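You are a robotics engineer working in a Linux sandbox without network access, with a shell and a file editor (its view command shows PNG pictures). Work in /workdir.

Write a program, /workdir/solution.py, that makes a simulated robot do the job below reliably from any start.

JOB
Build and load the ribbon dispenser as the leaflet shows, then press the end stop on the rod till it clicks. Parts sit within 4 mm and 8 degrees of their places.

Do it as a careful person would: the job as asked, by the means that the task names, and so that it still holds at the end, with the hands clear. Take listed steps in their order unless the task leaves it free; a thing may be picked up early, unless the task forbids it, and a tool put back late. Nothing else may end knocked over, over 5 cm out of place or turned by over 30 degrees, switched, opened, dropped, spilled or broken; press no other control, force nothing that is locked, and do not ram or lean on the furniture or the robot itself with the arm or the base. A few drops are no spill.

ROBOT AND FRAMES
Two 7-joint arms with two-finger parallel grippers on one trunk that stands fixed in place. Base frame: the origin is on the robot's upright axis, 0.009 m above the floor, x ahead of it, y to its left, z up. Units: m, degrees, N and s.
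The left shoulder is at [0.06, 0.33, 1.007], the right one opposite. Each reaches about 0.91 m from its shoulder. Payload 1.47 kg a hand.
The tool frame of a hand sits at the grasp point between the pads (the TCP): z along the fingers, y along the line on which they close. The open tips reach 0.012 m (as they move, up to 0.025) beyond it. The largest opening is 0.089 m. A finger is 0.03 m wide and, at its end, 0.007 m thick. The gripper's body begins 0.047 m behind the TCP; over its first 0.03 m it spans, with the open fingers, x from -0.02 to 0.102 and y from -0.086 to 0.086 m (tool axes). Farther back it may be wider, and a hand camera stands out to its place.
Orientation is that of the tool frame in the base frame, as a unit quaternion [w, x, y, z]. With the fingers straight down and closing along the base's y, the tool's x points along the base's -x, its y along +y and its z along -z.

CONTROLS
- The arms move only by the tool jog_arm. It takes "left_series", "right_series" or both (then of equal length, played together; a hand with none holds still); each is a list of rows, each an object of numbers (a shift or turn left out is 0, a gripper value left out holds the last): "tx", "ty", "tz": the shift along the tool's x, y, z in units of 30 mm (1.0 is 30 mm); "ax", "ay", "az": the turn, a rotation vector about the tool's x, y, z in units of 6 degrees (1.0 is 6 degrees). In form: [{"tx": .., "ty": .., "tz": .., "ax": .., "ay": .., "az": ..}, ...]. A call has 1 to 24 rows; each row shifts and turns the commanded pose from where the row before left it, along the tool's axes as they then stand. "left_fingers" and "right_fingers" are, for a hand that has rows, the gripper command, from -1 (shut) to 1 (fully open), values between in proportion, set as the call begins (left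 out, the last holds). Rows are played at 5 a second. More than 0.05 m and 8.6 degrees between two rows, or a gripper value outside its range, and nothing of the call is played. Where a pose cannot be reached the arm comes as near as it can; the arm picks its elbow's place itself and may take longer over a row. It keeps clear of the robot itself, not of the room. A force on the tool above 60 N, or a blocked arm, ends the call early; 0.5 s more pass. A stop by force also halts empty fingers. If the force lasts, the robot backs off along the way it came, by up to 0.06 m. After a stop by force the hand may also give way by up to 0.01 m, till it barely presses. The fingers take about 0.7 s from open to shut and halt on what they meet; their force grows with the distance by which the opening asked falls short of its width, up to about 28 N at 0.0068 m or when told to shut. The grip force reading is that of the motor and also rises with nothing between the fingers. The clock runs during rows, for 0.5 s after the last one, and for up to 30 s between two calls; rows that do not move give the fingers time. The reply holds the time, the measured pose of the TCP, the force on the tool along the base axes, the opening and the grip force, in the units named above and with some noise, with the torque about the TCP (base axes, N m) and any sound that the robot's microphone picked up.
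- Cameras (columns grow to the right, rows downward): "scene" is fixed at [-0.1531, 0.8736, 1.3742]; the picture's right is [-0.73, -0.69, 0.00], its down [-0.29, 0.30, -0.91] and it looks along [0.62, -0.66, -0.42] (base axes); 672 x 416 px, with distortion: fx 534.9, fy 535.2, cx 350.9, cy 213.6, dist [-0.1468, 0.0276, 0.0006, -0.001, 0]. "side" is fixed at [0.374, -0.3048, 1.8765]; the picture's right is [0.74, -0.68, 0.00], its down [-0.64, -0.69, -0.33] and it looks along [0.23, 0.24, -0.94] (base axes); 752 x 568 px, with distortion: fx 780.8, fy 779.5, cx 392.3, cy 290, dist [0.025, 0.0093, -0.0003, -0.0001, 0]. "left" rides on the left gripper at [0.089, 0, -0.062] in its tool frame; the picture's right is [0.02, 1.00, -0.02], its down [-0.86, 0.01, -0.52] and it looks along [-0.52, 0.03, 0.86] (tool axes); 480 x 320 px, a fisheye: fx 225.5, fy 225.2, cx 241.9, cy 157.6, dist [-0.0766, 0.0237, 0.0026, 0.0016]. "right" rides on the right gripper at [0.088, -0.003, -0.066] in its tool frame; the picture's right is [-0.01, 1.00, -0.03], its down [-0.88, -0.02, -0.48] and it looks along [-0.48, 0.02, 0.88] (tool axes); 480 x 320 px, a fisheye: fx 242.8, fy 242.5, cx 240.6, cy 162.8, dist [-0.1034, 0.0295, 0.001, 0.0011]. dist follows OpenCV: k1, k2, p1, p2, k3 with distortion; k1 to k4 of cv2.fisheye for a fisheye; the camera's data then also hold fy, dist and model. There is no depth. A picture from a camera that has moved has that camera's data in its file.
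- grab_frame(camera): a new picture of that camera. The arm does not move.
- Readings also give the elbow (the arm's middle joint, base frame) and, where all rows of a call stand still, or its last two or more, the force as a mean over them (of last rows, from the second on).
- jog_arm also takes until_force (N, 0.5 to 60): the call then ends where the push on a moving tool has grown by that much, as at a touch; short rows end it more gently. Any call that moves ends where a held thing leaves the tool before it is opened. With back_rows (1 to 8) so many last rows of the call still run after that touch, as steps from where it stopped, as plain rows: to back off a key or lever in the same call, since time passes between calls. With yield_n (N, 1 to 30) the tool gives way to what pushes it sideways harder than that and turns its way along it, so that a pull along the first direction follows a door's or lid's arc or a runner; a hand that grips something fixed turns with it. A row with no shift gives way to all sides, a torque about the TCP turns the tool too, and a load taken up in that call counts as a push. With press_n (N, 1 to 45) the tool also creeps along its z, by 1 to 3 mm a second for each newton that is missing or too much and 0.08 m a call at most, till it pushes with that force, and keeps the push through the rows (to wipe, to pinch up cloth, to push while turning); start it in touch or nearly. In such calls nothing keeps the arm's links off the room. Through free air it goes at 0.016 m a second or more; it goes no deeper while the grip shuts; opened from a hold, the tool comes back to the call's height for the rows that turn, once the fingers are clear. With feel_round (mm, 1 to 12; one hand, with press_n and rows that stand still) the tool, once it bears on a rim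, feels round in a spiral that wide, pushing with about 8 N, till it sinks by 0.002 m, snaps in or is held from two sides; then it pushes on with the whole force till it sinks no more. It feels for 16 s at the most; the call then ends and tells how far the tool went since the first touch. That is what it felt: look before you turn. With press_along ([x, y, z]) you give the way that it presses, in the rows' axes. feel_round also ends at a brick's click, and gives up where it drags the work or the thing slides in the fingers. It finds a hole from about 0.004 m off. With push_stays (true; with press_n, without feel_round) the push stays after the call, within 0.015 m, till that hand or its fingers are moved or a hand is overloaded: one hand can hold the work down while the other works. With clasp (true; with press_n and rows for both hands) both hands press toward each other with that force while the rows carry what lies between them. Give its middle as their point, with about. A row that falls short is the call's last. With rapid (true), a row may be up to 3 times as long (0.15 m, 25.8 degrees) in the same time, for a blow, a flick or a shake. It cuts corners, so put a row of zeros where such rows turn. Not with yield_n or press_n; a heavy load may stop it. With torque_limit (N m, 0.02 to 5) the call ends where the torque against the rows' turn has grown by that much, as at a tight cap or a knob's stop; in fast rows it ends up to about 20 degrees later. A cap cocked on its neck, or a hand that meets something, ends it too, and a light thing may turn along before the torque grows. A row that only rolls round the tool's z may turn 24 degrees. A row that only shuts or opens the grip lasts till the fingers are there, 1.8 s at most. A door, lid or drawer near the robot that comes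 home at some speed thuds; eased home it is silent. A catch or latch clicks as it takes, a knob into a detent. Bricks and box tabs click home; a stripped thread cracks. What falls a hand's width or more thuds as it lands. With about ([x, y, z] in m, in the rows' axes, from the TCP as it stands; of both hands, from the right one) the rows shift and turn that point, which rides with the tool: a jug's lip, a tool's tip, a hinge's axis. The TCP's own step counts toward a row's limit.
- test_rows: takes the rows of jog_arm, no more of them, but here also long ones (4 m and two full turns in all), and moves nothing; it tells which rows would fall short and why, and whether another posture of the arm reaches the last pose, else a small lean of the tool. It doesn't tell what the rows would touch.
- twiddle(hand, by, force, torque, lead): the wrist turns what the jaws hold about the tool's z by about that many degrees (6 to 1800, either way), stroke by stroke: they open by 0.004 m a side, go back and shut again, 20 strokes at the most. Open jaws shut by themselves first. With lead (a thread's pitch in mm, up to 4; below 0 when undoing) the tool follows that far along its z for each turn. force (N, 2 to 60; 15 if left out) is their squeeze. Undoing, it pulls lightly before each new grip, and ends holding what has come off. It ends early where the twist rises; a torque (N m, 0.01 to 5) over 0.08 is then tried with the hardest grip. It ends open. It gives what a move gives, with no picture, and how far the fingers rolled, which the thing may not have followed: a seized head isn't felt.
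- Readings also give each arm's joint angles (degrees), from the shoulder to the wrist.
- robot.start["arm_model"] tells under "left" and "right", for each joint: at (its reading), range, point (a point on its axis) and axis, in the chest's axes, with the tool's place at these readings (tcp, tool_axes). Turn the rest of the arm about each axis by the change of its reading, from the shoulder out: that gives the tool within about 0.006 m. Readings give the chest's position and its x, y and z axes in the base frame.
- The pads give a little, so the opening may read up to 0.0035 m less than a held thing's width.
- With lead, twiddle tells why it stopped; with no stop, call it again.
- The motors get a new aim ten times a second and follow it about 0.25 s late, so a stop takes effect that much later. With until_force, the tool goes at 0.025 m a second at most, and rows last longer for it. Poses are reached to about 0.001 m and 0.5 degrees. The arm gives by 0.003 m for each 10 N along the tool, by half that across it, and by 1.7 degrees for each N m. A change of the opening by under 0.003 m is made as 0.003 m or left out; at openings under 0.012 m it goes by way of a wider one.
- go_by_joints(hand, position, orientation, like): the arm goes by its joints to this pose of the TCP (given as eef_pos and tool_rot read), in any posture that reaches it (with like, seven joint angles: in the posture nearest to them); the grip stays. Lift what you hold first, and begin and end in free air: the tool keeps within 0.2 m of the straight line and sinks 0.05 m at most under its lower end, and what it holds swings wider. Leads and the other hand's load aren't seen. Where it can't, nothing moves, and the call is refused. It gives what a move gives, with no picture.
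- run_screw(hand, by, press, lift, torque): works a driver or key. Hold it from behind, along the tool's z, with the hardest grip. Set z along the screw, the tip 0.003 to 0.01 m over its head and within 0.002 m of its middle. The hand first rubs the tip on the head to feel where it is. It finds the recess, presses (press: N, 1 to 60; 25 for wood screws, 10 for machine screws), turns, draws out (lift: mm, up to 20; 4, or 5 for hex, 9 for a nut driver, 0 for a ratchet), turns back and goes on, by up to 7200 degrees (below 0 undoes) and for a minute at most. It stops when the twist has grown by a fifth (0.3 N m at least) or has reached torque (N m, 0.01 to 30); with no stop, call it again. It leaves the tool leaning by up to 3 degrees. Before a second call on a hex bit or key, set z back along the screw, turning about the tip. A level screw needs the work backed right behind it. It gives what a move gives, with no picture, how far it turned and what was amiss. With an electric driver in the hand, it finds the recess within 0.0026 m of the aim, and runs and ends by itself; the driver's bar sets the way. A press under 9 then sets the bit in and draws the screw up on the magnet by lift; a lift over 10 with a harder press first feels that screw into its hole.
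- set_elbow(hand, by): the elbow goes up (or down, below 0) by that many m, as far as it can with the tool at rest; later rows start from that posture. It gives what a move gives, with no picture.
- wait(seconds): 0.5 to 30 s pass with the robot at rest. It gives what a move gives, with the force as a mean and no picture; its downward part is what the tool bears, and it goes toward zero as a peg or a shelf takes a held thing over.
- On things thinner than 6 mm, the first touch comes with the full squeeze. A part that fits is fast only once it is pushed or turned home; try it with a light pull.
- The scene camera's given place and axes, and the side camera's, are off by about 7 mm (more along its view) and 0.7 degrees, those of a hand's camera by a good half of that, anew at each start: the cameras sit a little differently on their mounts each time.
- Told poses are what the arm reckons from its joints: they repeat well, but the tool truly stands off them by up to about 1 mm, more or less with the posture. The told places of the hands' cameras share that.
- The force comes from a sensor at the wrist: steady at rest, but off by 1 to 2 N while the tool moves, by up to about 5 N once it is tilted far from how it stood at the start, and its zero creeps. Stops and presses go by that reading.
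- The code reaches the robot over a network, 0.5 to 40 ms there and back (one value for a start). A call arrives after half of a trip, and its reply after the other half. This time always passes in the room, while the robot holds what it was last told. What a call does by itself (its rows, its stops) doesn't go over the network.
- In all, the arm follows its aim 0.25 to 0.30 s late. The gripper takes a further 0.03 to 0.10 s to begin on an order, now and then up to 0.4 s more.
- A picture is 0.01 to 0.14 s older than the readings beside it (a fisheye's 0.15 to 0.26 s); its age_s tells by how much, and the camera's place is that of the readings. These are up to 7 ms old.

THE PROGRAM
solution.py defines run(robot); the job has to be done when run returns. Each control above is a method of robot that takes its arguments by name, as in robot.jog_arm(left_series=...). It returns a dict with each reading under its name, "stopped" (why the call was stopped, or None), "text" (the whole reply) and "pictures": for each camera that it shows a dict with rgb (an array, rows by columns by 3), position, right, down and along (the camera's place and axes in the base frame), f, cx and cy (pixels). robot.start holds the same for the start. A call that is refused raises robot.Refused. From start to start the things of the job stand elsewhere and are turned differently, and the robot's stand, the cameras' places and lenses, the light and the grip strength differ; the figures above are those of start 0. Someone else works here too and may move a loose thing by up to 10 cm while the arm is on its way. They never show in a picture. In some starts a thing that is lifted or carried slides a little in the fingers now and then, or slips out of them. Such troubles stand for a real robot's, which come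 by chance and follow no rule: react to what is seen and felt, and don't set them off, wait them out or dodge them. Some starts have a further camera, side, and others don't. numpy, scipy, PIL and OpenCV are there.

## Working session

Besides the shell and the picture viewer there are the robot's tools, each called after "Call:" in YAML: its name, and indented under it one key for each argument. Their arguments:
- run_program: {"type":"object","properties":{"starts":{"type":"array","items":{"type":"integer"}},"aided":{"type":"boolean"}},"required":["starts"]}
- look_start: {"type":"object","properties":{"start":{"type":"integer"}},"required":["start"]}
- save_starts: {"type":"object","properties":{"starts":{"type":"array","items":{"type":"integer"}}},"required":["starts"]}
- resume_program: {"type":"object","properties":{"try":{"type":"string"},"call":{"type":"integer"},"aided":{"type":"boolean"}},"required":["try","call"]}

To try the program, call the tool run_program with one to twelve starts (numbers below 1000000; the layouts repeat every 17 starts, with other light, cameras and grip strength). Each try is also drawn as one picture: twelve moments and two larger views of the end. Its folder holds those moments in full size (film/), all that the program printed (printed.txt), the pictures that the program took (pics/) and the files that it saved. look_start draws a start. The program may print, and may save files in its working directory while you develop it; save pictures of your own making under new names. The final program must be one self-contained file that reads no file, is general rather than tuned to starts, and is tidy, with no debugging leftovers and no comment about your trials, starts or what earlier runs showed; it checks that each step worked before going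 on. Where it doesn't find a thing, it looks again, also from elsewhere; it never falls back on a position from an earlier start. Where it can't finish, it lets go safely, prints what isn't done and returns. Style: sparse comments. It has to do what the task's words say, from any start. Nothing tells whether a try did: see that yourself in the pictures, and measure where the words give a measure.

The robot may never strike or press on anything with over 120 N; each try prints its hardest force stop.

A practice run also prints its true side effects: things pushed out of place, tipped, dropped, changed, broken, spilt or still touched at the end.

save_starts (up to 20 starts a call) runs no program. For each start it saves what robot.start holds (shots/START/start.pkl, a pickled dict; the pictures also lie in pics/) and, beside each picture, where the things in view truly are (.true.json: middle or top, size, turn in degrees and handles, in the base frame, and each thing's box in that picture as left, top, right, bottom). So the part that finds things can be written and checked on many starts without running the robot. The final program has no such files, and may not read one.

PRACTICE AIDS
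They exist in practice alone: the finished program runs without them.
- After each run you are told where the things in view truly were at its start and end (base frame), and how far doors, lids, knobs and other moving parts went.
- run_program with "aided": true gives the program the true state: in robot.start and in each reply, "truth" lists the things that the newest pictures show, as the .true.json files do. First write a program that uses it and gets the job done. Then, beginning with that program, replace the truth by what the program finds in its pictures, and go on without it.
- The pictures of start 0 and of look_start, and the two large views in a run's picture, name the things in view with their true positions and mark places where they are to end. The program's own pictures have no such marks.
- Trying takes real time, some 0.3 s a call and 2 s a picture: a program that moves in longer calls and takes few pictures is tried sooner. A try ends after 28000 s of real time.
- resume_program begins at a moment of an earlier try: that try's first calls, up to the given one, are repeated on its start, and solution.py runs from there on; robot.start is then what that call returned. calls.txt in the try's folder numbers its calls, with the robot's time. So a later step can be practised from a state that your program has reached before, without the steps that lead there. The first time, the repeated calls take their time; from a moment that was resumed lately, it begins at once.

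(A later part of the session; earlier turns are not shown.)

```bash
cd /workdir; cat src/10_geom.py src/20_shapes.py src/30_camera.py
```

```text
"""Build and load the ribbon dispenser that the leaflet shows.

Lengths are in mm, angles in degrees, and poses are 4 x 4 matrices in the base frame.
"""
import collections
import contextlib
import functools
import itertools

import cv2
import numpy as np
from scipy import fft
from scipy.optimize import least_squares, linear_sum_assignment
from scipy.spatial.transform import Rotation

inv, norm = np.linalg.inv, np.linalg.norm
UP = np.array([0.0, 0.0, 1.0])


class Trouble(Exception):
    """A step did not work."""


# ---------------------------------------------------------------- geometry

def frame(origin=(0, 0, 0), axes=np.eye(3)):
    pose = np.eye(4)
    pose[:3, :3], pose[:3, 3] = axes[:3, :3], origin
    return pose


def shift(x=0.0, y=0.0, z=0.0):
    return frame((x, y, z))


def turn(axis, angle):
    i, j = {'x': (1, 2), 'y': (2, 0), 'z': (0, 1)}[axis]
    c, s = np.cos(np.radians(angle)), np.sin(np.radians(angle))
    pose = np.eye(4)
    pose[i, i], pose[i, j], pose[j, i], pose[j, j] = c, -s, s, c
    return pose


def motion(six):
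    return frame(six[:3], cv2.Rodrigues(np.radians(six[3:6]))[0])


def six_of(pose):
    return np.r_[pose[:3, 3], Rotation.from_matrix(pose[:3, :3]).as_rotvec(degrees=True)]


def apply(pose, points):
    return np.asarray(points, float) @ pose[:3, :3].T + pose[:3, 3]


def unit(vectors):
    return vectors / (norm(vectors, axis=-1, keepdims=True) + 1e-12)


def wrap(angle, period=360):
    return (angle + period / 2) % period - period / 2


def heading(vector):
    return np.degrees(np.arctan2(vector[1], vector[0]))


def grid(*ranges):
    return np.stack(np.meshgrid(*ranges, indexing='ij'), -1).reshape(-1, len(ranges)).astype(float)


def span(reach, step):
    return np.arange(-int(reach / step), int(reach / step) + 1) * step


# ---------------------------------------------------------------- shapes
# Each part's x axis runs along the rod toward the knob. Sizes are nominal and get scaled.

FLOOR = 4.2
AXLE = 39.1
PITCH = 31.0
SLOTS, BAYS = np.arange(2, -3, -1) * PITCH, np.arange(-2.5, 3) * PITCH
BASE_END = 99.3
DIVIDER_FOOT, DIVIDER_TOP = -27.2, 14.3
REEL_RADIUS = 25.8
ROD_TIP, KNOB_START, KNOB_END = -114.5, 95.5, 116.0
STOP_END = 10.2
ROD_SEAT, STOP_SEAT = BASE_END - KNOB_START, -BASE_END - STOP_END - 1


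def oblong(y0, y1, z0, z1):
    return np.array([(y0, z0), (y1, z0), (y1, z1), (y0, z1)], float)


def arc(radius, y=0.0, z=0.0, start=0, end=345):
    angles = np.radians(np.arange(start, end + 1, 15))
    return np.c_[y + radius * np.cos(angles), z + radius * np.sin(angles)]


def arch(half, foot, top, radius):
    return np.r_[[(-half, foot), (half, foot)], arc(radius, half - radius, top - radius, 0, 90),
                 arc(radius, radius - half, top - radius, 90, 180)]


class Shape:
    """Convex prisms, with samples (point, tangent, two normals, smooth) of their edges."""

    def __init__(self, step, bore=0.0):
        self.step, self.bore, self.firsts = step, bore, []
        self.edges, self.planes, self.corners = np.zeros((0, 13)), np.zeros((0, 4)), np.zeros((0, 3))

    def line(self, a, b, first, second, smooth=False):
        a, b = np.array(a, float), np.array(b, float)
        count = max(1, round(norm(b - a) / self.step))
        points = a + np.outer((np.arange(count) + 0.5) / count, b - a)
        rest = np.tile(np.r_[unit(b - a), first, second, smooth], (count, 1))
        self.edges = np.r_[self.edges, np.c_[points, rest]]
        return self

    def mark(self, outline, x, facing):
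        for a, b in zip(outline, np.roll(outline, -1, 0)):
            self.line((x, *a), (x, *b), (facing, 0, 0), (facing, 0, 0))
        return self

    def prism(self, outline, x0, x1, caps=True, sides=True):
        following = np.roll(outline, -1, 0)
        normals = unit((following - outline)[:, ::-1] * (1, -1))
        normals *= np.sign(normals[0] @ (outline[0] - outline.mean(0)))
        walls = np.c_[np.zeros(len(outline)), normals, (normals * outline).sum(1)]
        self.firsts.append(len(self.planes))
        self.planes = np.r_[self.planes, walls, [(-1, 0, 0, -x0), (1, 0, 0, x1)]]
        self.corners = np.r_[self.corners, [(x, *a) for x in (x0, x1) for a in outline]]
        for a, b, wall, before in zip(outline, following, walls[:, :3], np.roll(walls[:, :3], 1, 0)):
            if caps:
                self.line((x0, *a), (x0, *b), wall, (-1, 0, 0))
                self.line((x1, *a), (x1, *b), wall, (1, 0, 0))
            if sides:
                self.line((x0, *a), (x1, *a), wall, before, wall @ before > 0.9)
        return self

    def reach(self):
        return norm(self.corners, axis=1).max()

    def skin(self):
        return self.edges[::1 + len(self.edges) // 150, :3]

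    def flesh(self):
        """Points well inside, where the part shows its colour."""
        low, high = self.corners.min(0), self.corners.max(0)
        points = grid(*(span(reach, 5) for reach in np.maximum(-low, high)))
        return points[(self.distance(points) < -2.5) & (norm(points[:, 1:], axis=1) >= self.bore)]

    def blocks(self, points, eye):
        room = self.planes[:, 3] - 0.3 - points @ self.planes[:, :3].T
        rate = (eye - points) @ self.planes[:, :3].T + 1e-9
        enter = np.maximum.reduceat(np.where(rate < 0, room / rate, 0), self.firsts, 1)
        leave = np.minimum.reduceat(np.where(rate > 0, room / rate, 1), self.firsts, 1)
        return (enter < leave).any(1)

    def distance(self, points):
        beyond = points @ self.planes[:, :3].T - self.planes[:, 3]
        return np.maximum.reduceat(beyond, self.firsts, 1).min(1)


def base_shape():
    shape, inner = Shape(4), 89.8
    for side in (-1, 1):
        shape.prism(arch(35.5, 1.5, 55.5, 12), *sorted((side * inner, side * BASE_END)))
        shape.mark(arc(4.4, 0, AXLE)[::2], side * BASE_END, side)
        shape.mark(arc(4.4, 0, AXLE)[::2], side * inner, -side)
        shape.prism(oblong(side * 31, side * 35.3, 1.5, 30.3), -inner, inner, caps=False)
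        wedge = np.array([(11, 13), (27, 28.1), (31, 28.1), (31, 13)]) * (side, 1)
        for bay in range(-3, 3):
            ends = bay * PITCH + 3, (bay + 1) * PITCH - 3
            shape.prism(wedge, *ends, caps=False, sides=False)
            for x in ends:
                if abs(x) < 2.5 * PITCH:
                    shape.line((x, *wedge[0]), (x, *wedge[1]), UP, UP)
    return shape.prism(oblong(-31, 31, 1.5, 12), -inner, inner, caps=False, sides=False)


def reel_shape():
    shape, rim = Shape(1.5, bore=17).prism(arc(23.9), -7.7, 7.7, caps=False), arc(REEL_RADIUS)
    shape.step = 4
    for side in (-1, 1):
        shape.prism(rim, *sorted((side * 7.7, side * 8.7)), caps=False, sides=False).mark(arc(14), side * 8.7, side)
        for a, b in zip(rim, np.roll(rim, -1, 0)):
            shape.line((side * 8.7, *a), (side * 8.7, *b), (1, 0, 0), (-1, 0, 0))
    return shape


def tray_shape(x, y):
    shape = Shape(8)
    for side in (-1, 1):
        shape.prism(oblong(side * y, side * (y - 3.8), 1, 12), -x, x, caps=False)
        shape.prism(oblong(-y, y, 1, 12), *sorted((side * x, side * (x - 3.8))), sides=False)
    return shape.prism(oblong(-y, y, 0, FLOOR), 1 - x, x - 1, caps=False, sides=False)


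def reel_tray_shape():
    shape, chock = tray_shape(91.2, 105.7), np.array([(9.5, FLOOR), (25.5, 20), (29, 20), (29, FLOOR)])
    for x, y, side in grid((-52.5, 0, 52.5), (-53, 53), (-1, 1)):
        shape.prism(chock * (side, 1) + (y, 0), x - 11.5, x + 11.5)
    return shape


def parts_tray_shape():
    shape = tray_shape(134.3, 105.7)
    for x, side in grid(span(86, 43), (-1, 1)):
        shape.prism(oblong(-76, -48, FLOOR, 18), *sorted((x + side * 3.5, x + side * 8.5)))
    for x, y, half, inner, outer, top in ((-83, 15, 4, 4, 11, 20), (65, 15, 4, 4, 11, 20), (65, 67, 9.5, 10, 14.5, 10)):
        for side in (-1, 1):
            shape.prism(oblong(y + side * inner, y + side * outer, FLOOR, top), x - half, x + half)
    return shape


@functools.cache
def gripper_shape(opening):
    shape, tip = Shape(5), tip_reach(opening)
    for side in (-1, 1):
        finger = np.array([(0, tip), (7, tip), (13, tip - 16), (13, tip - 50), (0, tip - 50)])
        shape.prism((finger + (opening / 2, 0)) * (side, 1), -15, 15)
        links = [(opening / 2, tip - 45), (opening / 2 + 22, tip - 45), (opening / 2 + 42, -70), (10, -70)]
        shape.prism(np.array(links) * (side, 1), -18, 18)
    return shape.prism(oblong(-60, 60, -200, -66), -35, 38)


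def tip_reach(opening):
    return np.interp(opening, (0, 15, 30, 50, 70, 89), (24.4, 25.4, 25, 23, 19, 12.5))


BASE = base_shape()
DIVIDER = Shape(3, bore=8).prism(arch(29.3, DIVIDER_FOOT, DIVIDER_TOP, 11.6), -3, 3)
DIVIDER.mark(arc(5.2)[::2], -3, -1).mark(arc(5.2)[::2], 3, 1)
REEL = reel_shape()
ROD = Shape(4).prism(arc(3.6), ROD_TIP + 3, KNOB_START, caps=False).prism(arc(10.3), KNOB_START, KNOB_END)
ROD.prism(arc(1.5)[::2], ROD_TIP, ROD_TIP + 0.5, sides=False)
STOP = Shape(2.5).prism(arc(10.6), -STOP_END, STOP_END)
TRAYS = reel_tray_shape(), parts_tray_shape()
LOAD = Shape(50).prism(oblong(-28, 28, 12, 52), -89, 89)


class Body:
    def __init__(self, shape=None, pose=np.eye(4), scale=1.0, name=''):
        self.shape, self.pose, self.scale, self.name = shape, pose, scale, name
        self.rating, self.way_known, self.lost = 0.0, False, False

    @property
    def centre(self):
        return self.pose[:3, 3]

    @property
    def axis(self):
        return self.pose[:3, 0]

    @property
    def has_fallen(self):
        return abs(self.axis[2]) > 0.4

    def at(self, pose):
        return Body(self.shape, pose, self.scale, self.name)

    def outer(self, points):
        return apply(self.pose, np.multiply(points, self.scale))

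    def inner(self, points):
        return (points - self.centre) @ self.pose[:3, :3] / self.scale

    def blocks(self, points, eye):
        points, eye = self.inner(points), self.inner(eye)
        near = eye @ eye - (unit(points - eye) @ eye) ** 2 < self.shape.reach ** 2
        if near.any():
            near[near] = self.shape.blocks(points[near], eye)
        return near

    def distance(self, points):
        return self.shape.distance(self.inner(points)) * self.scale


# ---------------------------------------------------------------- cameras

HUES = {'red': 357, 'orange': 25, 'yellow': 48, 'green': 115, 'blue': 215, 'purple': 285}


def sample(image, pixels, mode=cv2.INTER_LINEAR):
    return cv2.remap(image, np.asarray(pixels, np.float32), None, mode)


def blur(image, sigma):
    return cv2.GaussianBlur(image, (0, 0), sigma)


def step_up(value, width):
    return 0.5 + 0.5 * np.tanh(value / width)


def edge_field(image, faint):
    """Thin edges as doubled-angle vectors whose length levels off above the slope `faint`."""
    gx, gy = (cv2.Sobel(image, cv2.CV_32F, *order, scale=0.125) for order in ((1, 0), (0, 1)))
    field = np.dstack([(gx * gx - gy * gy).mean(2), (2 * gx * gy).mean(2)])
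    power = norm(field, axis=2)
    angle = np.arctan2(field[..., 1], field[..., 0]) / 2
    across = np.dstack([np.cos(angle), np.sin(angle)])
    pixels = np.dstack(np.indices(power.shape)[::-1])
    crest = (power >= sample(power, pixels + across)) & (power >= sample(power, pixels - across))
    return field * (crest / (power + faint ** 2))[..., None].astype(np.float32)


class Camera(Body):
    """The pose is the camera's offset from where it is told to sit."""
    white, wood = np.ones(3, np.float32), 0.3


class Shot:
    def __init__(self, picture, camera, grippers):
        self.camera, self.grippers, self.play = camera, grippers, Body()
        u, _, vt = np.linalg.svd(np.c_[picture['right'], picture['down'], picture['along']])
        self.told = frame(np.multiply(picture['position'], 1000), u @ vt)
        self.focal = np.array([picture['f'], picture['fy']])
        self.middle = np.array([picture['cx'], picture['cy']])
        self.lens = np.r_[np.asarray(picture['dist'])[::-1], 1]
        self.rgb = np.ascontiguousarray(picture['rgb'], np.uint8)
        self.image = blur(self.rgb.astype(np.float32), 0.6)
        radius = norm(np.dstack(np.indices(self.rgb.shape[:2])[::-1]) - self.middle, axis=2)
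        lit = np.percentile(radius[self.image.max(2) > 25], 99.8) - 4
        self.valid = np.pad((radius < lit)[3:-3, 3:-3], 3).astype(np.float32)
        self.level = float(np.median(self.image[radius < 150])) + 1
        self.faint = 0.025 * self.level
        self.edges = edge_field(self.image, self.faint) * self.valid[..., None]
        self.soft_edges = blur(self.edges, 1.5) * 3.5

    @property
    def pose(self):
        return self.told @ self.camera.pose @ self.play.pose

    def project(self, points):
        local = apply(inv(self.pose), points)
        radius = np.hypot(local[..., 0], local[..., 1]) + 1e-9
        angle = np.arctan2(radius, local[..., 2])
        bent = angle * np.polyval(self.lens, np.minimum(angle, 1.4) ** 2)
        return local[..., :2] * (bent / radius)[..., None] * self.focal + self.middle

    def linearise(self, points):
        pixels = self.project(points[:, None] + np.eye(4, 3) * 0.1)
        return pixels[:, 3], (pixels[:, :3] - pixels[:, 3:]) * 10

    def rays(self, pixels):
        """Directions in the camera's own axes."""
        plane = (pixels - self.middle) / self.focal
        angles = np.linspace(0, 1.4, 500)
        angle = np.interp(norm(plane, axis=-1), angles * np.polyval(self.lens, angles ** 2), angles)[..., None]
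        return np.concatenate([unit(plane) * np.sin(angle), np.cos(angle)], -1)

    def sees(self, points, bodies=()):
        column, row = np.clip(self.project(points), 0, np.array(self.valid.shape[::-1]) - 1).astype(int).T
        seen, eye = self.valid[row, column] > 0, self.pose[:3, 3]
        for body in (*self.grippers, *bodies):
            seen[seen] = ~body.blocks(points[seen], eye)
        return seen

    def tones(self, pixels):
        """Hue, saturation and brightness against the picture's median, with the cast taken out."""
        hsv = cv2.cvtColor(sample(self.image, pixels) / self.camera.white / self.level, cv2.COLOR_RGB2HSV)
        return np.moveaxis(hsv, 2, 0)

    def tint(self, name, pixels):
        """How much the pixels look like the named part, from 0 to 1."""
        (hue, saturation, value), wood = self.tones(pixels), self.camera.wood
        if name == 'divider':
            return step_up(0.65 * wood - saturation, 0.25 * wood) * step_up(value - 0.55, 0.15)
        if name == 'stop':
            return step_up(0.1 + 0.6 * wood - saturation, 0.12) * step_up(0.65 - value, 0.15)
        if name == 'knob':
            return step_up(saturation - 0.15, 0.1) * step_up(0.8 - value, 0.15) * np.exp(-(wrap(hue - 8) / 22) ** 4)
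        wanted = HUES.get(name, 40)
        width, least = (16, wood + 0.13) if 10 < wanted < 60 else (20, 0.35) if name == 'red' else (45, 0.15)
        return np.exp(-(wrap(hue - wanted) / width) ** 4) * step_up(saturation - least, 0.1)

    def outline(self, body, others):
        """Points and tangents of the body's edges that are in view."""
        edges = body.shape.edges
        toward = body.inner(self.pose[:3, 3]) - edges[:, :3]
        first, second = ((toward * edges[:, k:k + 3]).sum(1) > 0 for k in (6, 9))
        edges = edges[np.where(edges[:, 12] > 0, first ^ second, first | second)]
        points = body.outer(edges[:, :3])
        seen = self.sees(points, [body, *others])
        return points[seen], edges[seen, 3:6] @ body.pose[:3, :3].T
```

```bash
cd /workdir; cat src/35_calib.py src/40_fit.py src/45_find.py src/50_scene.py
```

```text
def tie_points(shots):
    """Features that two pictures share: the pairs of shots and the pairs of rays."""
    sift = cv2.SIFT_create(contrastThreshold=0.012, enable_precise_upscale=True)
    features = []
    for shot in shots:
        keys, codes = sift.detectAndCompute(cv2.cvtColor(shot.rgb, cv2.COLOR_RGB2GRAY), None)
        rays = shot.rays(np.array([key.pt for key in keys]))
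        keep = shot.sees(apply(shot.pose, rays * 250)) & np.array([key.size < 12 for key in keys])
        features.append((rays[keep], np.sqrt(codes / codes.sum(1, keepdims=True))[keep]))
    pairs, rays = [], []
    for i, j in itertools.combinations(range(len(shots)), 2):
        if min(len(features[i][0]), len(features[j][0])) < 2:
            continue
        for best, second in cv2.BFMatcher().knnMatch(features[i][1], features[j][1], k=2):
            if best.distance < 0.75 * second.distance:
                pairs.append((i, j))
                rays.append((features[i][0][best.queryIdx], features[j][0][best.trainIdx]))
    return np.array(pairs), np.array(rays)


def intersect(shots, pairs, rays):
    """Where each pair of rays meets, by how many pixels it misses, and whether that tells much."""
    poses = np.array([shot.pose for shot in shots])[pairs]
    a, b = np.einsum('nkij,nkj->kni', poses[..., :3, :3], rays)
    baseline, normal = poses[:, 1, :3, 3] - poses[:, 0, :3, 3], np.cross(a, b)
    levers = np.cross(baseline, [b, a])
    depths = (levers * normal).sum(2) / ((normal ** 2).sum(1) + 1e-12)
    miss = (normal * baseline).sum(1) / np.sqrt((levers ** 2).sum((0, 2)) + 1e-9) * shots[0].focal[0]
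    return poses[:, 0, :3, 3] + a * depths[0, :, None], miss, (depths.min(0) > 130) & (depths.max(0) < 4000)


def calibrate(shots, cameras):
    """Find how the cameras sit on their mounts; returns the points that were seen twice."""
    pairs, rays = tie_points(shots)
    spread = np.array([3, 3, 6, 0.35, 0.35, 0.35])

    def misses(offsets, keep):
        for camera, six in zip(cameras, offsets.reshape(-1, 6)):
            camera.pose = motion(six * spread)
        miss = intersect(shots, pairs[keep], rays[keep])[1]
        return np.r_[np.sign(miss) * np.sqrt(np.log1p((miss / limit * 6) ** 2)), offsets]

    offsets = np.zeros(6 * len(cameras))
    for limit in (9, 2.5):
        _, miss, sound = intersect(shots, pairs, rays)
        offsets = least_squares(misses, offsets, args=(sound & (abs(miss) < limit),), max_nfev=25).x
    points, miss, sound = intersect(shots, pairs, rays)
    return points[sound & (abs(miss) < 0.8)]


# ---------------------------------------------------------------- fitting shapes to pictures

def image_normals(tangents, slopes):
    return unit(np.einsum('ni,nij->nj', tangents, slopes))[:, ::-1] * (1, -1)


def nearest_edges(shot, pixels, normals, reach):
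    """Distance along each normal to the likeliest edge, and how clear that edge is."""
    steps = span(2 * reach + 2, 0.5)
    across = pixels[:, None] + steps[:, None] * normals[:, None]
    along = (normals[:, ::-1] * (1, -1))[:, None]
    strip = sum(sample(shot.image, across + k * along, cv2.INTER_CUBIC) for k in (-1, 0, 1)) / 3
    slope = np.sqrt(((strip[:, 2:] - strip[:, :-2]) ** 2).mean(2))
    before, here, after, steps = slope[:, :-2], slope[:, 1:-1], slope[:, 2:], steps[2:-2]
    clear = (here >= before) * (here > after) * here ** 2 / (here ** 2 + shot.faint ** 2)
    best = np.arange(len(pixels)), np.argmax(clear * here ** 0.25 * np.exp(-0.5 * (steps / reach) ** 2), 1)
    between = 0.25 * (after - before)[best] / np.maximum((2 * here - before - after)[best], 1e-6)
    return steps[best[1]] + np.clip(between, -0.25, 0.25), clear[best]


def adjust(freedom, shots, others=(), reaches=(2, 2, 1.5, 1, 1, 1)):
    """Move bodies onto the edges in the pictures; returns each one's share of edges found.

    `freedom` gives each body's, camera's or shot's expected error: shifts, turns, percent of size.
    """
    slots = {body: slice(7 * k, 7 * k + 7) for k, body in enumerate(freedom)}
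    spread = np.concatenate([np.r_[errors, 0][:7] for errors in freedom.values()]).astype(float)
    parts = [body for body in freedom if body.shape]
    total = np.zeros(len(spread))
    for reach in reaches:
        matrix, vector = np.eye(len(spread)), -total
        tally = {part: np.array([0.0, 10.0]) for part in parts}
        for shot, part in itertools.product(shots, parts):
            points, tangents = shot.outline(part, {*parts, *others} - {part})
            if len(points) < 3:
                continue
            pixels, slopes = shot.linearise(points)
            normals = image_normals(tangents, slopes)
            miss, clear = nearest_edges(shot, pixels, normals, reach)
            gain = np.einsum('nij,nj->ni', slopes, normals)
            rows = np.zeros((len(points), len(spread)))
            for body, pose, sign in ((part, part.pose, 1), (shot.camera, shot.pose, -1), (shot.play, shot.pose, -1)):
                if body in slots:
                    lever, push = (points - pose[:3, 3]) @ pose[:3, :3], sign * gain @ pose[:3, :3]
                    rows[:, slots[body]] = np.c_[push, np.radians(np.cross(lever, push)), (lever * push).sum(1) / 100]
            rows *= spread
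            weighted = rows.T * clear / (1 + (miss / reach) ** 2) ** 2
            matrix, vector = matrix + weighted @ rows, vector + weighted @ miss
            tally[part] += clear @ np.exp(-miss ** 2), len(miss)
        step = np.linalg.solve(matrix, vector)
        total += step
        for body, slot in slots.items():
            change = (step * spread)[slot]
            body.pose, body.scale = body.pose @ motion(change), body.scale * (1 + change[6] / 100)
    return [found / count for found, count in tally.values()]


def patches(body):
    """The body's coloured portions: the name of each one's look, and points within it."""
    if body.shape is ROD:
        knob = ROD.flesh[:, 0] > KNOB_START
        return [('rod', body.outer(ROD.flesh[~knob])), ('knob', body.outer(ROD.flesh[knob]))]
    return [(body.name, body.outer(body.shape.flesh))] if body.shape in (DIVIDER, REEL, STOP) else []


def patches_in_view(body, shot, others):
    for name, points in patches(body):
        points = points[::1 + len(points) // 50]
        points = points[shot.sees(points, others)]
        if len(points):
            yield name, points


def tint_of(body, shots, others):
    tints = [shot.tint(name, shot.project(points[None]))[0]
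             for shot in shots for name, points in patches_in_view(body, shot, others)]
    return np.concatenate([[0], *tints]).mean()


def scatter(body, spread, shots, others, count=500):
    """Try many small moves of the body and keep the one that suits the pictures best."""
    moves = np.random.default_rng(0).uniform(-1, 1, (count, 6)) * spread[:6]
    moves[0] = 0
    poses = np.c_[Rotation.from_rotvec(moves[:, 3:], degrees=True).as_matrix() - np.eye(3), moves[:, :3, None]]
    changes = (body.pose[:3, :3] @ poses).reshape(count, 12)

    def moved(shot, points):
        pixels, slopes = shot.linearise(points)
        levers = np.c_[body.inner(points) * body.scale, np.ones(len(points))]
        flows = np.einsum('nij,nk->iknj', slopes, levers).reshape(12, -1)
        return pixels + (changes @ flows).reshape(count, -1, 2), slopes

    edges, tints = [np.zeros((count, 1))], [np.zeros((count, 1))]
    for shot in shots:
        points, tangents = shot.outline(body, others)
        if len(points):
            stride = 1 + len(points) // 150
            pixels, slopes = moved(shot, points[::stride])
            x, y = image_normals(tangents[::stride], slopes).T
            field = sample(shot.soft_edges, pixels)
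            edges.append(field[..., 0] * (x * x - y * y) + field[..., 1] * 2 * x * y)
        tints += [shot.tint(name, moved(shot, points)[0]) for name, points in patches_in_view(body, shot, others)]
    scores = np.hstack(edges).mean(1) + np.hstack(tints).mean(1)
    body.pose, body.rating = body.pose @ motion(moves[np.argmax(scores)]), scores.max()
    return body


def best_views(point, shots, count=6):
    seeing = [shot for shot in shots if shot.sees(point[None])[0]]
    return sorted(seeing, key=lambda shot: norm(shot.pose[:3, 3] - point))[:count]


def fit(body, spread, shots, others=()):
    """A copy of the body moved onto the pictures, with a rating of the match from 0 to 1."""
    others = [other for other in others if other is not body and norm(other.centre - body.centre) < 200]
    body, spread = body.at(body.pose), np.array(spread, float)
    for share in (1, 0.4):
        scatter(body, spread * share, shots, others)
    body.rating = adjust({body: spread}, shots, others)[0]
    if patches(body):
        body.rating *= min(1.0, 0.4 + tint_of(body, shots, others))
    return body


def best_of(bodies):
    return max(bodies, key=lambda body: body.rating)


def tumble(body, shots, others, is_possible):
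    """The best match near the body's place in any attitude, rated down for that freedom."""
    others = [other for other in others if other.distance(body.centre[None])[0] < 50]
    spins = range(0, 360, 30) if body.shape is DIVIDER else [0]
    tries = [body.at(frame(body.centre) @ turn('z', yaw) @ turn('y', lean) @ turn('x', spin) @ frame(-body.shape.flesh.mean(0)))
             for lean, last, step in ((0, 180, 30), (25, 360, 30), (50, 360, 45), (75, 360, 120))
             for yaw in range(0, last, step) for spin in spins]
    for reach, keep in ((12, 24), (8, 6)):
        tries = [scatter(guess, np.repeat((reach, 15), 3), shots, others) for guess in tries]
        tries = sorted(tries, key=lambda guess: -guess.rating - is_possible(guess))[:keep]
    loose = 5, 5, 5, 10, 10, 10
    best = best_of([fit(fit(guess, loose, shots, others), loose, shots, others) for guess in tries])
    best.rating *= 0.9
    return best


class Layers:
    """What several pictures agree on in level planes above the table."""
    CELL = 2.0

    def __init__(self, shots, around=None, least=0.3):
        middle, self.size = ((640, 0), (288, 768)) if around is None else (around[:2], (192, 192))
        self.corner = middle - np.multiply(self.size, self.CELL / 2)
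        self.shots, self.cache, self.strokes = shots, {}, {}
        for shot in shots:
            rows, columns = np.nonzero(norm(shot.edges, axis=2) > least)
            pixels, doubled = np.c_[columns, rows], shot.edges[rows, columns] @ (1, 1j)
            tangent = 0.5j * np.sqrt(doubled / abs(doubled))
            half = np.c_[tangent.real, tangent.imag]
            self.strokes[shot] = shot.rays(np.array([pixels - half, pixels + half])) @ shot.pose[:3, :3].T, abs(doubled)

    def cells(self, points):
        return ((points[..., :2] - self.corner) / self.CELL)[..., ::-1]

    def cover(self, shot, height):
        """Each cell's pixel in the picture, and the picture's weight there."""
        coarse = grid(*(np.arange(1.5, size, 4) for size in self.size)) * self.CELL + self.corner
        points = np.c_[coarse, np.full(len(coarse), height)]
        weight = shot.sees(points) * (300 / np.maximum(norm(points - shot.pose[:3, 3], axis=1), 280)) ** 3
        planes = np.c_[shot.project(points), weight].reshape(self.size[0] // 4, -1, 3).astype(np.float32)
        planes = cv2.resize(planes, self.size[::-1])
        return planes[..., :2], planes[..., 2]

    def edge_map(self, shot, height):
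        (rays, strength), eye = self.strokes[shot], shot.pose[:3, 3]
        a, b = (eye[:2] + rays[..., :2] * (height - eye[2]) / np.minimum(rays[..., 2:], -0.01) - self.corner) / self.CELL
        cells, stroke = np.round((a + b) / 2).astype(int), (b - a) @ (1, 1j)
        inside = ((cells >= 0) & (cells < self.size)).all(1)
        field = np.zeros(self.size, np.complex64)
        np.add.at(field, tuple(cells[inside].T), (strength * stroke ** 2 / (abs(stroke) + 1e-9))[inside])
        return blur(field.view(np.float32).reshape(*self.size, 2), 0.9).view(np.complex64)[..., 0] * 2

    def spectrum(self, name, height):
        if (name, height) not in self.cache:
            total, weights = 0.0, 0.5
            for shot in self.shots:
                pixels, weight = self.cover(shot, height)
                layer = self.edge_map(shot, height) if name == 'edges' else np.sqrt(shot.tint(name, pixels))
                total, weights = total + layer * weight, weights + weight
            self.cache[name, height] = fft.fft2((total / weights) ** (1 if name == 'edges' else 3))
        return self.cache[name, height]

    def candidates(self, body, yaws, count):
        """The likeliest places for a body that keeps its height and attitude."""
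        edges, up = body.shape.edges, body.pose[2, :3]
        first, second = edges[:, 6:9] @ up, edges[:, 9:12] @ up
        edges = edges[(abs(edges[:, 3:6] @ up) < 0.75)
                      & np.where(edges[:, 12] > 0, first * second < 0, (np.maximum(first, second) > 0.6) | (edges[:, 6] * edges[:, 9] < 0))]
        groups = [('edges', body.outer(edges[:, :3]), (edges[:, 3:6] @ body.pose[:2, :3].T @ (1, 1j)) ** 2, 4)]
        groups += [(name, points, np.ones(len(points)), 12) for name, points in patches(body)]
        best, best_yaw = np.full(self.size, -np.inf), np.zeros(self.size)
        for yaw in yaws:
            spin, product = np.exp(1j * np.radians(yaw)), 0.0
            for name, points, weights, thickness in groups:
                cells = np.round((points - body.centre)[:, :2] @ (1, 1j) * spin / self.CELL)
                levels = np.round((points[:, 2] - body.centre[2]) / thickness) * thickness + round(body.centre[2])
                for height in np.unique(levels):
                    kernel, here = np.zeros(self.size, np.complex64), levels == height
                    np.add.at(kernel, (cells.real[here].astype(int), cells.imag[here].astype(int)),
                              weights[here] * (spin ** 2 if name == 'edges' else 1) / len(points))
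                    product = product + self.spectrum(name, height) * fft.fft2(kernel).conj()
            score = fft.ifft2(product).real
            best_yaw[score > best], best = yaw, np.maximum(best, score)
        found = []
        for _ in range(count):
            cell = np.unravel_index(np.argmax(best), self.size)
            place = shift(*(self.corner + np.array(cell) * self.CELL), body.centre[2])
            found.append(body.at(place @ turn('z', best_yaw[cell]) @ frame(axes=body.pose)))
            found[-1].rating = best[cell]
            for point in np.vstack([place[:3, 3], *(points for _, points in patches(found[-1]))]):
                cv2.circle(best, self.cells(point).astype(int).tolist(), 5, -1.0, -1)
        return found


# ---------------------------------------------------------------- the scene

SHAPES = {'base': BASE, 'divider': DIVIDER, 'rod': ROD, 'stop': STOP, **dict.fromkeys(HUES, REEL)}
STANDING = {BASE: ([0], 3), DIVIDER: ([31.7, AXLE], 6), REEL: ([30, AXLE], 12),
            ROD: ([18, 9, AXLE], 1.5), STOP: ([15, AXLE], 20)}
SPREAD = {BASE: (4, 4, 1, 0, 0, 2), DIVIDER: (2, 4, 5, 1, 2, 5), REEL: (4, 4, 5, 0, 4, 12),
          ROD: (6, 3, 7, 0, 4, 1.5), STOP: (4, 4, 6, 0, 5, 30)}
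TOLERANCE = {DIVIDER: (3.5, 7), REEL: ((6, 4, 4), 10), ROD: ((6, 4, 4), 3), STOP: ((9, 5, 5), 20)}
GOOD, SURE = 0.45, 0.58


class Scene:
    """Where the table, the leaflet and the things are."""

    def __init__(self, cloud, shots):
        x, y, z = cloud.T
        low = (abs(x - 630) < 190) & (abs(y) < 650) & (abs(z - 730) < 130)
        if low.sum() < 10:
            raise Trouble('the table was not found')
        self.table, self.parts = np.percentile(z[low], 25) - 3, []
        layers = Layers(shots)
        self.base = self.largest(layers, BASE, (4, 4, 6, 0, 0, 2, 3), (0.95, 1, 1.05))
        self.table, self.scale, self.base.name = self.base.centre[2], self.base.scale, 'base'
        self.trays = [self.largest(layers, shape, (4, 4, 1, 0, 0, 2, 1), [self.scale]) for shape in TRAYS]
        self.leaflet = self.find_leaflet(cloud)
        self.page = leaflet_frame(self.leaflet, self.table)
        self.front, self.room = self.find_room(Layers(shots, least=0.85))

    @property
    def bodies(self):
        return [self.base, *self.trays, *self.parts]

    @property
    def fitted(self):
        return [part for part in self.parts if (abs(self.offset(part, 0)) < (126, 7, 7)).all()]

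    def hiding(self, shape):
        """What may stand between a camera and a part of this shape."""
        return self.bodies + [Body(LOAD, self.base.pose, self.scale)] * (shape is ROD)

    def gaps(self, points, *without):
        """The distances from the points to the table and to each thing near them."""
        near = [body for body in self.bodies if norm(points - body.centre, axis=1).min() < body.shape.reach + 40]
        return np.array([points[:, 2].min() - self.table]
                        + [body.distance(points).min() for body in near if body not in without])

    def clearance(self, points, moving):
        return min(self.gaps(points, *self.with_load(moving))[1:], default=40.0)

    def with_load(self, body):
        return [body, *self.fitted] if body is self.base else [body]

    def update(self, body, pose):
        change = pose @ inv(body.pose)
        for moved in self.with_load(body):
            moved.pose = change @ moved.pose

    def seat(self, along, base_pose=None):
        """A pose on the rod's line."""
        return (self.base.pose if base_pose is None else base_pose) @ shift(along * self.scale, 0, AXLE * self.scale)

    def named(self, name):
        return [part for part in self.parts if part.name == name]

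    def offset(self, part, along):
        return apply(inv(self.seat(along)), part.centre)

    def is_seated(self, part, along):
        within, askew = TOLERANCE[part.shape]
        return (abs(self.offset(part, along)) < within).all() and abs(part.axis @ self.base.axis) > np.cos(np.radians(askew))

    def is_threaded(self, part):
        """Whether this is the rod, with its tip in the base or through it."""
        tip = apply(inv(self.seat(-10)), part.outer((ROD_TIP, 0, 0)))
        return part.shape is ROD and part.axis @ self.base.axis > 0.97 and (abs(tip) < (110, 6, 6)).all()

    def largest(self, layers, shape, spread, scales):
        found = []
        for scale in scales:
            for guess in layers.candidates(Body(shape, shift(z=self.table), scale), range(0, 180, 3), 2):
                shots = best_views(guess.centre, layers.shots)
                found.append(best_of([fit(guess.at(guess.pose @ turn('z', flip)), spread, shots) for flip in (0, 180)]))
                found[-1].rating *= guess.rating
        return best_of(found)

    def find_leaflet(self, cloud):
        """The points of the plane that leans back behind the work."""
        points = cloud[(abs(cloud[:, 0] - 980) < 250) & (abs(cloud[:, 2] - self.table - 170) < 150)]
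        points, best = points[abs(points[:, 1]) < 750], cloud[:0]
        for a, b, c in np.random.default_rng(0).choice(points, (400, 3)) if len(points) else ():
            normal = unit(np.cross(b - a, c - a))
            near = points[abs((points - a) @ normal) < 4]
            if abs(normal[0]) > 0.4 and len(near) > len(best):
                best = near
        if len(best) < 12:
            raise Trouble('the leaflet was not found')
        return best

    def find_room(self, layers):
        """The table's front edge, and a lookup of how far a point is from it and from things not of the job."""
        field = fft.ifft2(layers.spectrum('edges', round(self.table))).astype(np.complex64)
        corners = np.vstack([body.outer(body.shape.corners) for body in self.bodies])
        (_, right), (back, left) = corners[:, :2].min(0), corners[:, :2].max(0)
        y, lines = np.arange(right, left, 4), grid(np.arange(360, 700, 2), span(0.4, 0.005))
        lines = lines[(lines[:, :1] + lines[:, 1:] * corners[:, 1] < corners[:, 0] + 5).all(1)]
        spots = np.dstack(np.broadcast_arrays(lines[:, :1] + lines[:, 1:] * y, y))
        front, slope = lines[np.argmin(sample(field.real.copy(), layers.cells(spots)).mean(1))]
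        x, y = np.indices(layers.size) * layers.CELL + layers.corner[:, None, None]
        free = (blur(abs(field), 2) < 0.22).astype(np.uint8)
        for body in self.bodies:
            outline = body.outer(body.shape.corners + 25 * np.sign(body.shape.corners))
            cv2.fillConvexPoly(free, cv2.convexHull(layers.cells(outline).astype(np.int32)), 1)
        free &= (x > front + slope * y + 10) & (x < back) & (y > right) & (y < left)
        room = cv2.distanceTransform(free, cv2.DIST_L2, 5) * layers.CELL
        self.dbg = room  #D
        return (slope, front), lambda points: sample(room, layers.cells(points)[None])[0]

    def learn_colours(self, shots):
        """Take each camera's white from the leaflet's paper and its wood colour from the trays."""
        floor = np.vstack([tray.outer(grid(span(75, 15), span(90, 15), [6])) for tray in self.trays])
        for camera in {shot.camera for shot in shots}:
            own = [shot for shot in shots if shot.camera is camera]
            paper = np.vstack([sample(cv2.dilate(shot.image, np.ones((7, 7))), shot.project(self.leaflet[None]))[0]
                               [shot.sees(self.leaflet)] for shot in own])
            if len(paper):
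                camera.white = np.median(paper / paper.mean(1, keepdims=True), 0)
            wood = np.hstack([shot.tones(shot.project(floor[None]))[1, 0, shot.sees(floor)] for shot in own])
            camera.wood = max(0.18, float(np.median(wood)))

    def is_on_table(self, body):
        across, _, before = apply(inv(self.page), body.centre)
        return (body.centre[0] > np.polyval(self.front, body.centre[1]) and (before > 12 or abs(across) > 300)
                and body.outer(body.shape.corners)[:, 2].min() > self.table - 6)

    def search(self, name, layers, lost=()):
        """The best match for the named thing that overlaps nothing known."""
        shape = SHAPES[name]
        others = [body for body in self.hiding(shape) if body not in lost]
        solid = [body for body in others if body.shape is not LOAD and (shape is not ROD or body in self.trays)]
        matches = [fit(body, SPREAD[shape], best_views(body.centre, layers.shots), others) for body in lost if body.name == name]
        heights, step = STANDING[shape]
        stances = [(shift(z=height * self.scale), np.arange(0, 360 if shape is ROD else 180, step), SPREAD[shape])
                   for height in heights[:None if lost else 1]]
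        tips_over = shape in (DIVIDER, REEL, STOP)
        if tips_over:
            stances += [(shift(z=height + shape.corners[:, 0].max()) @ turn('y', 90),
                         range(0, 360, 12) if shape is DIVIDER else [0], (6, 4, 4, 6, 12, 12))
                        for height in ((3, 20, 40, 60) if lost else [3])]
        alike = [body.centre for body in others if body.name == name]
        for pose, yaws, spread in stances:
            guesses = layers.candidates(Body(shape, shift(z=self.table) @ pose, self.scale, name), yaws, len(alike) + 7)
            guesses = [guess for guess in guesses if self.is_on_table(guess)
                       and all(norm((guess.centre - centre)[:2]) > 8 for centre in alike)][:4]
            for guess in guesses:
                if guess.rating > 0.6 * guesses[0].rating:
                    shots = best_views(guess.centre, layers.shots)
                    matches += [fit(guess.at(guess.pose @ turn('z', spin)), spread, shots, others)
                                for spin in ((0, 60, 120) if shape is STOP else [0])]
        kept = distinct(filter(self.is_on_table, matches), solid)
        if tips_over and kept and kept[0].rating < SURE:
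            doubtful = [(match, best_views(match.centre, layers.shots, 3)) for match in kept]
            doubtful.sort(key=lambda pair: -pair[0].rating - tint_of(*pair, []))
            matches += [tumble(match, shots, others, self.is_on_table) for match, shots in doubtful[:3]]
            kept = distinct(filter(self.is_on_table, matches), solid)
        self.last = kept  #D
        return kept[0] if kept else Body(shape, self.trays[shape is not REEL].pose, self.scale, name)


def distinct(matches, others):
    kept = []
    for match in sorted(matches, key=lambda match: -match.rating):
        flesh = match.outer(match.shape.flesh)
        if all((other.distance(flesh) < -1).mean() < 0.2 for other in others + kept):
            kept.append(match)
    return kept
```

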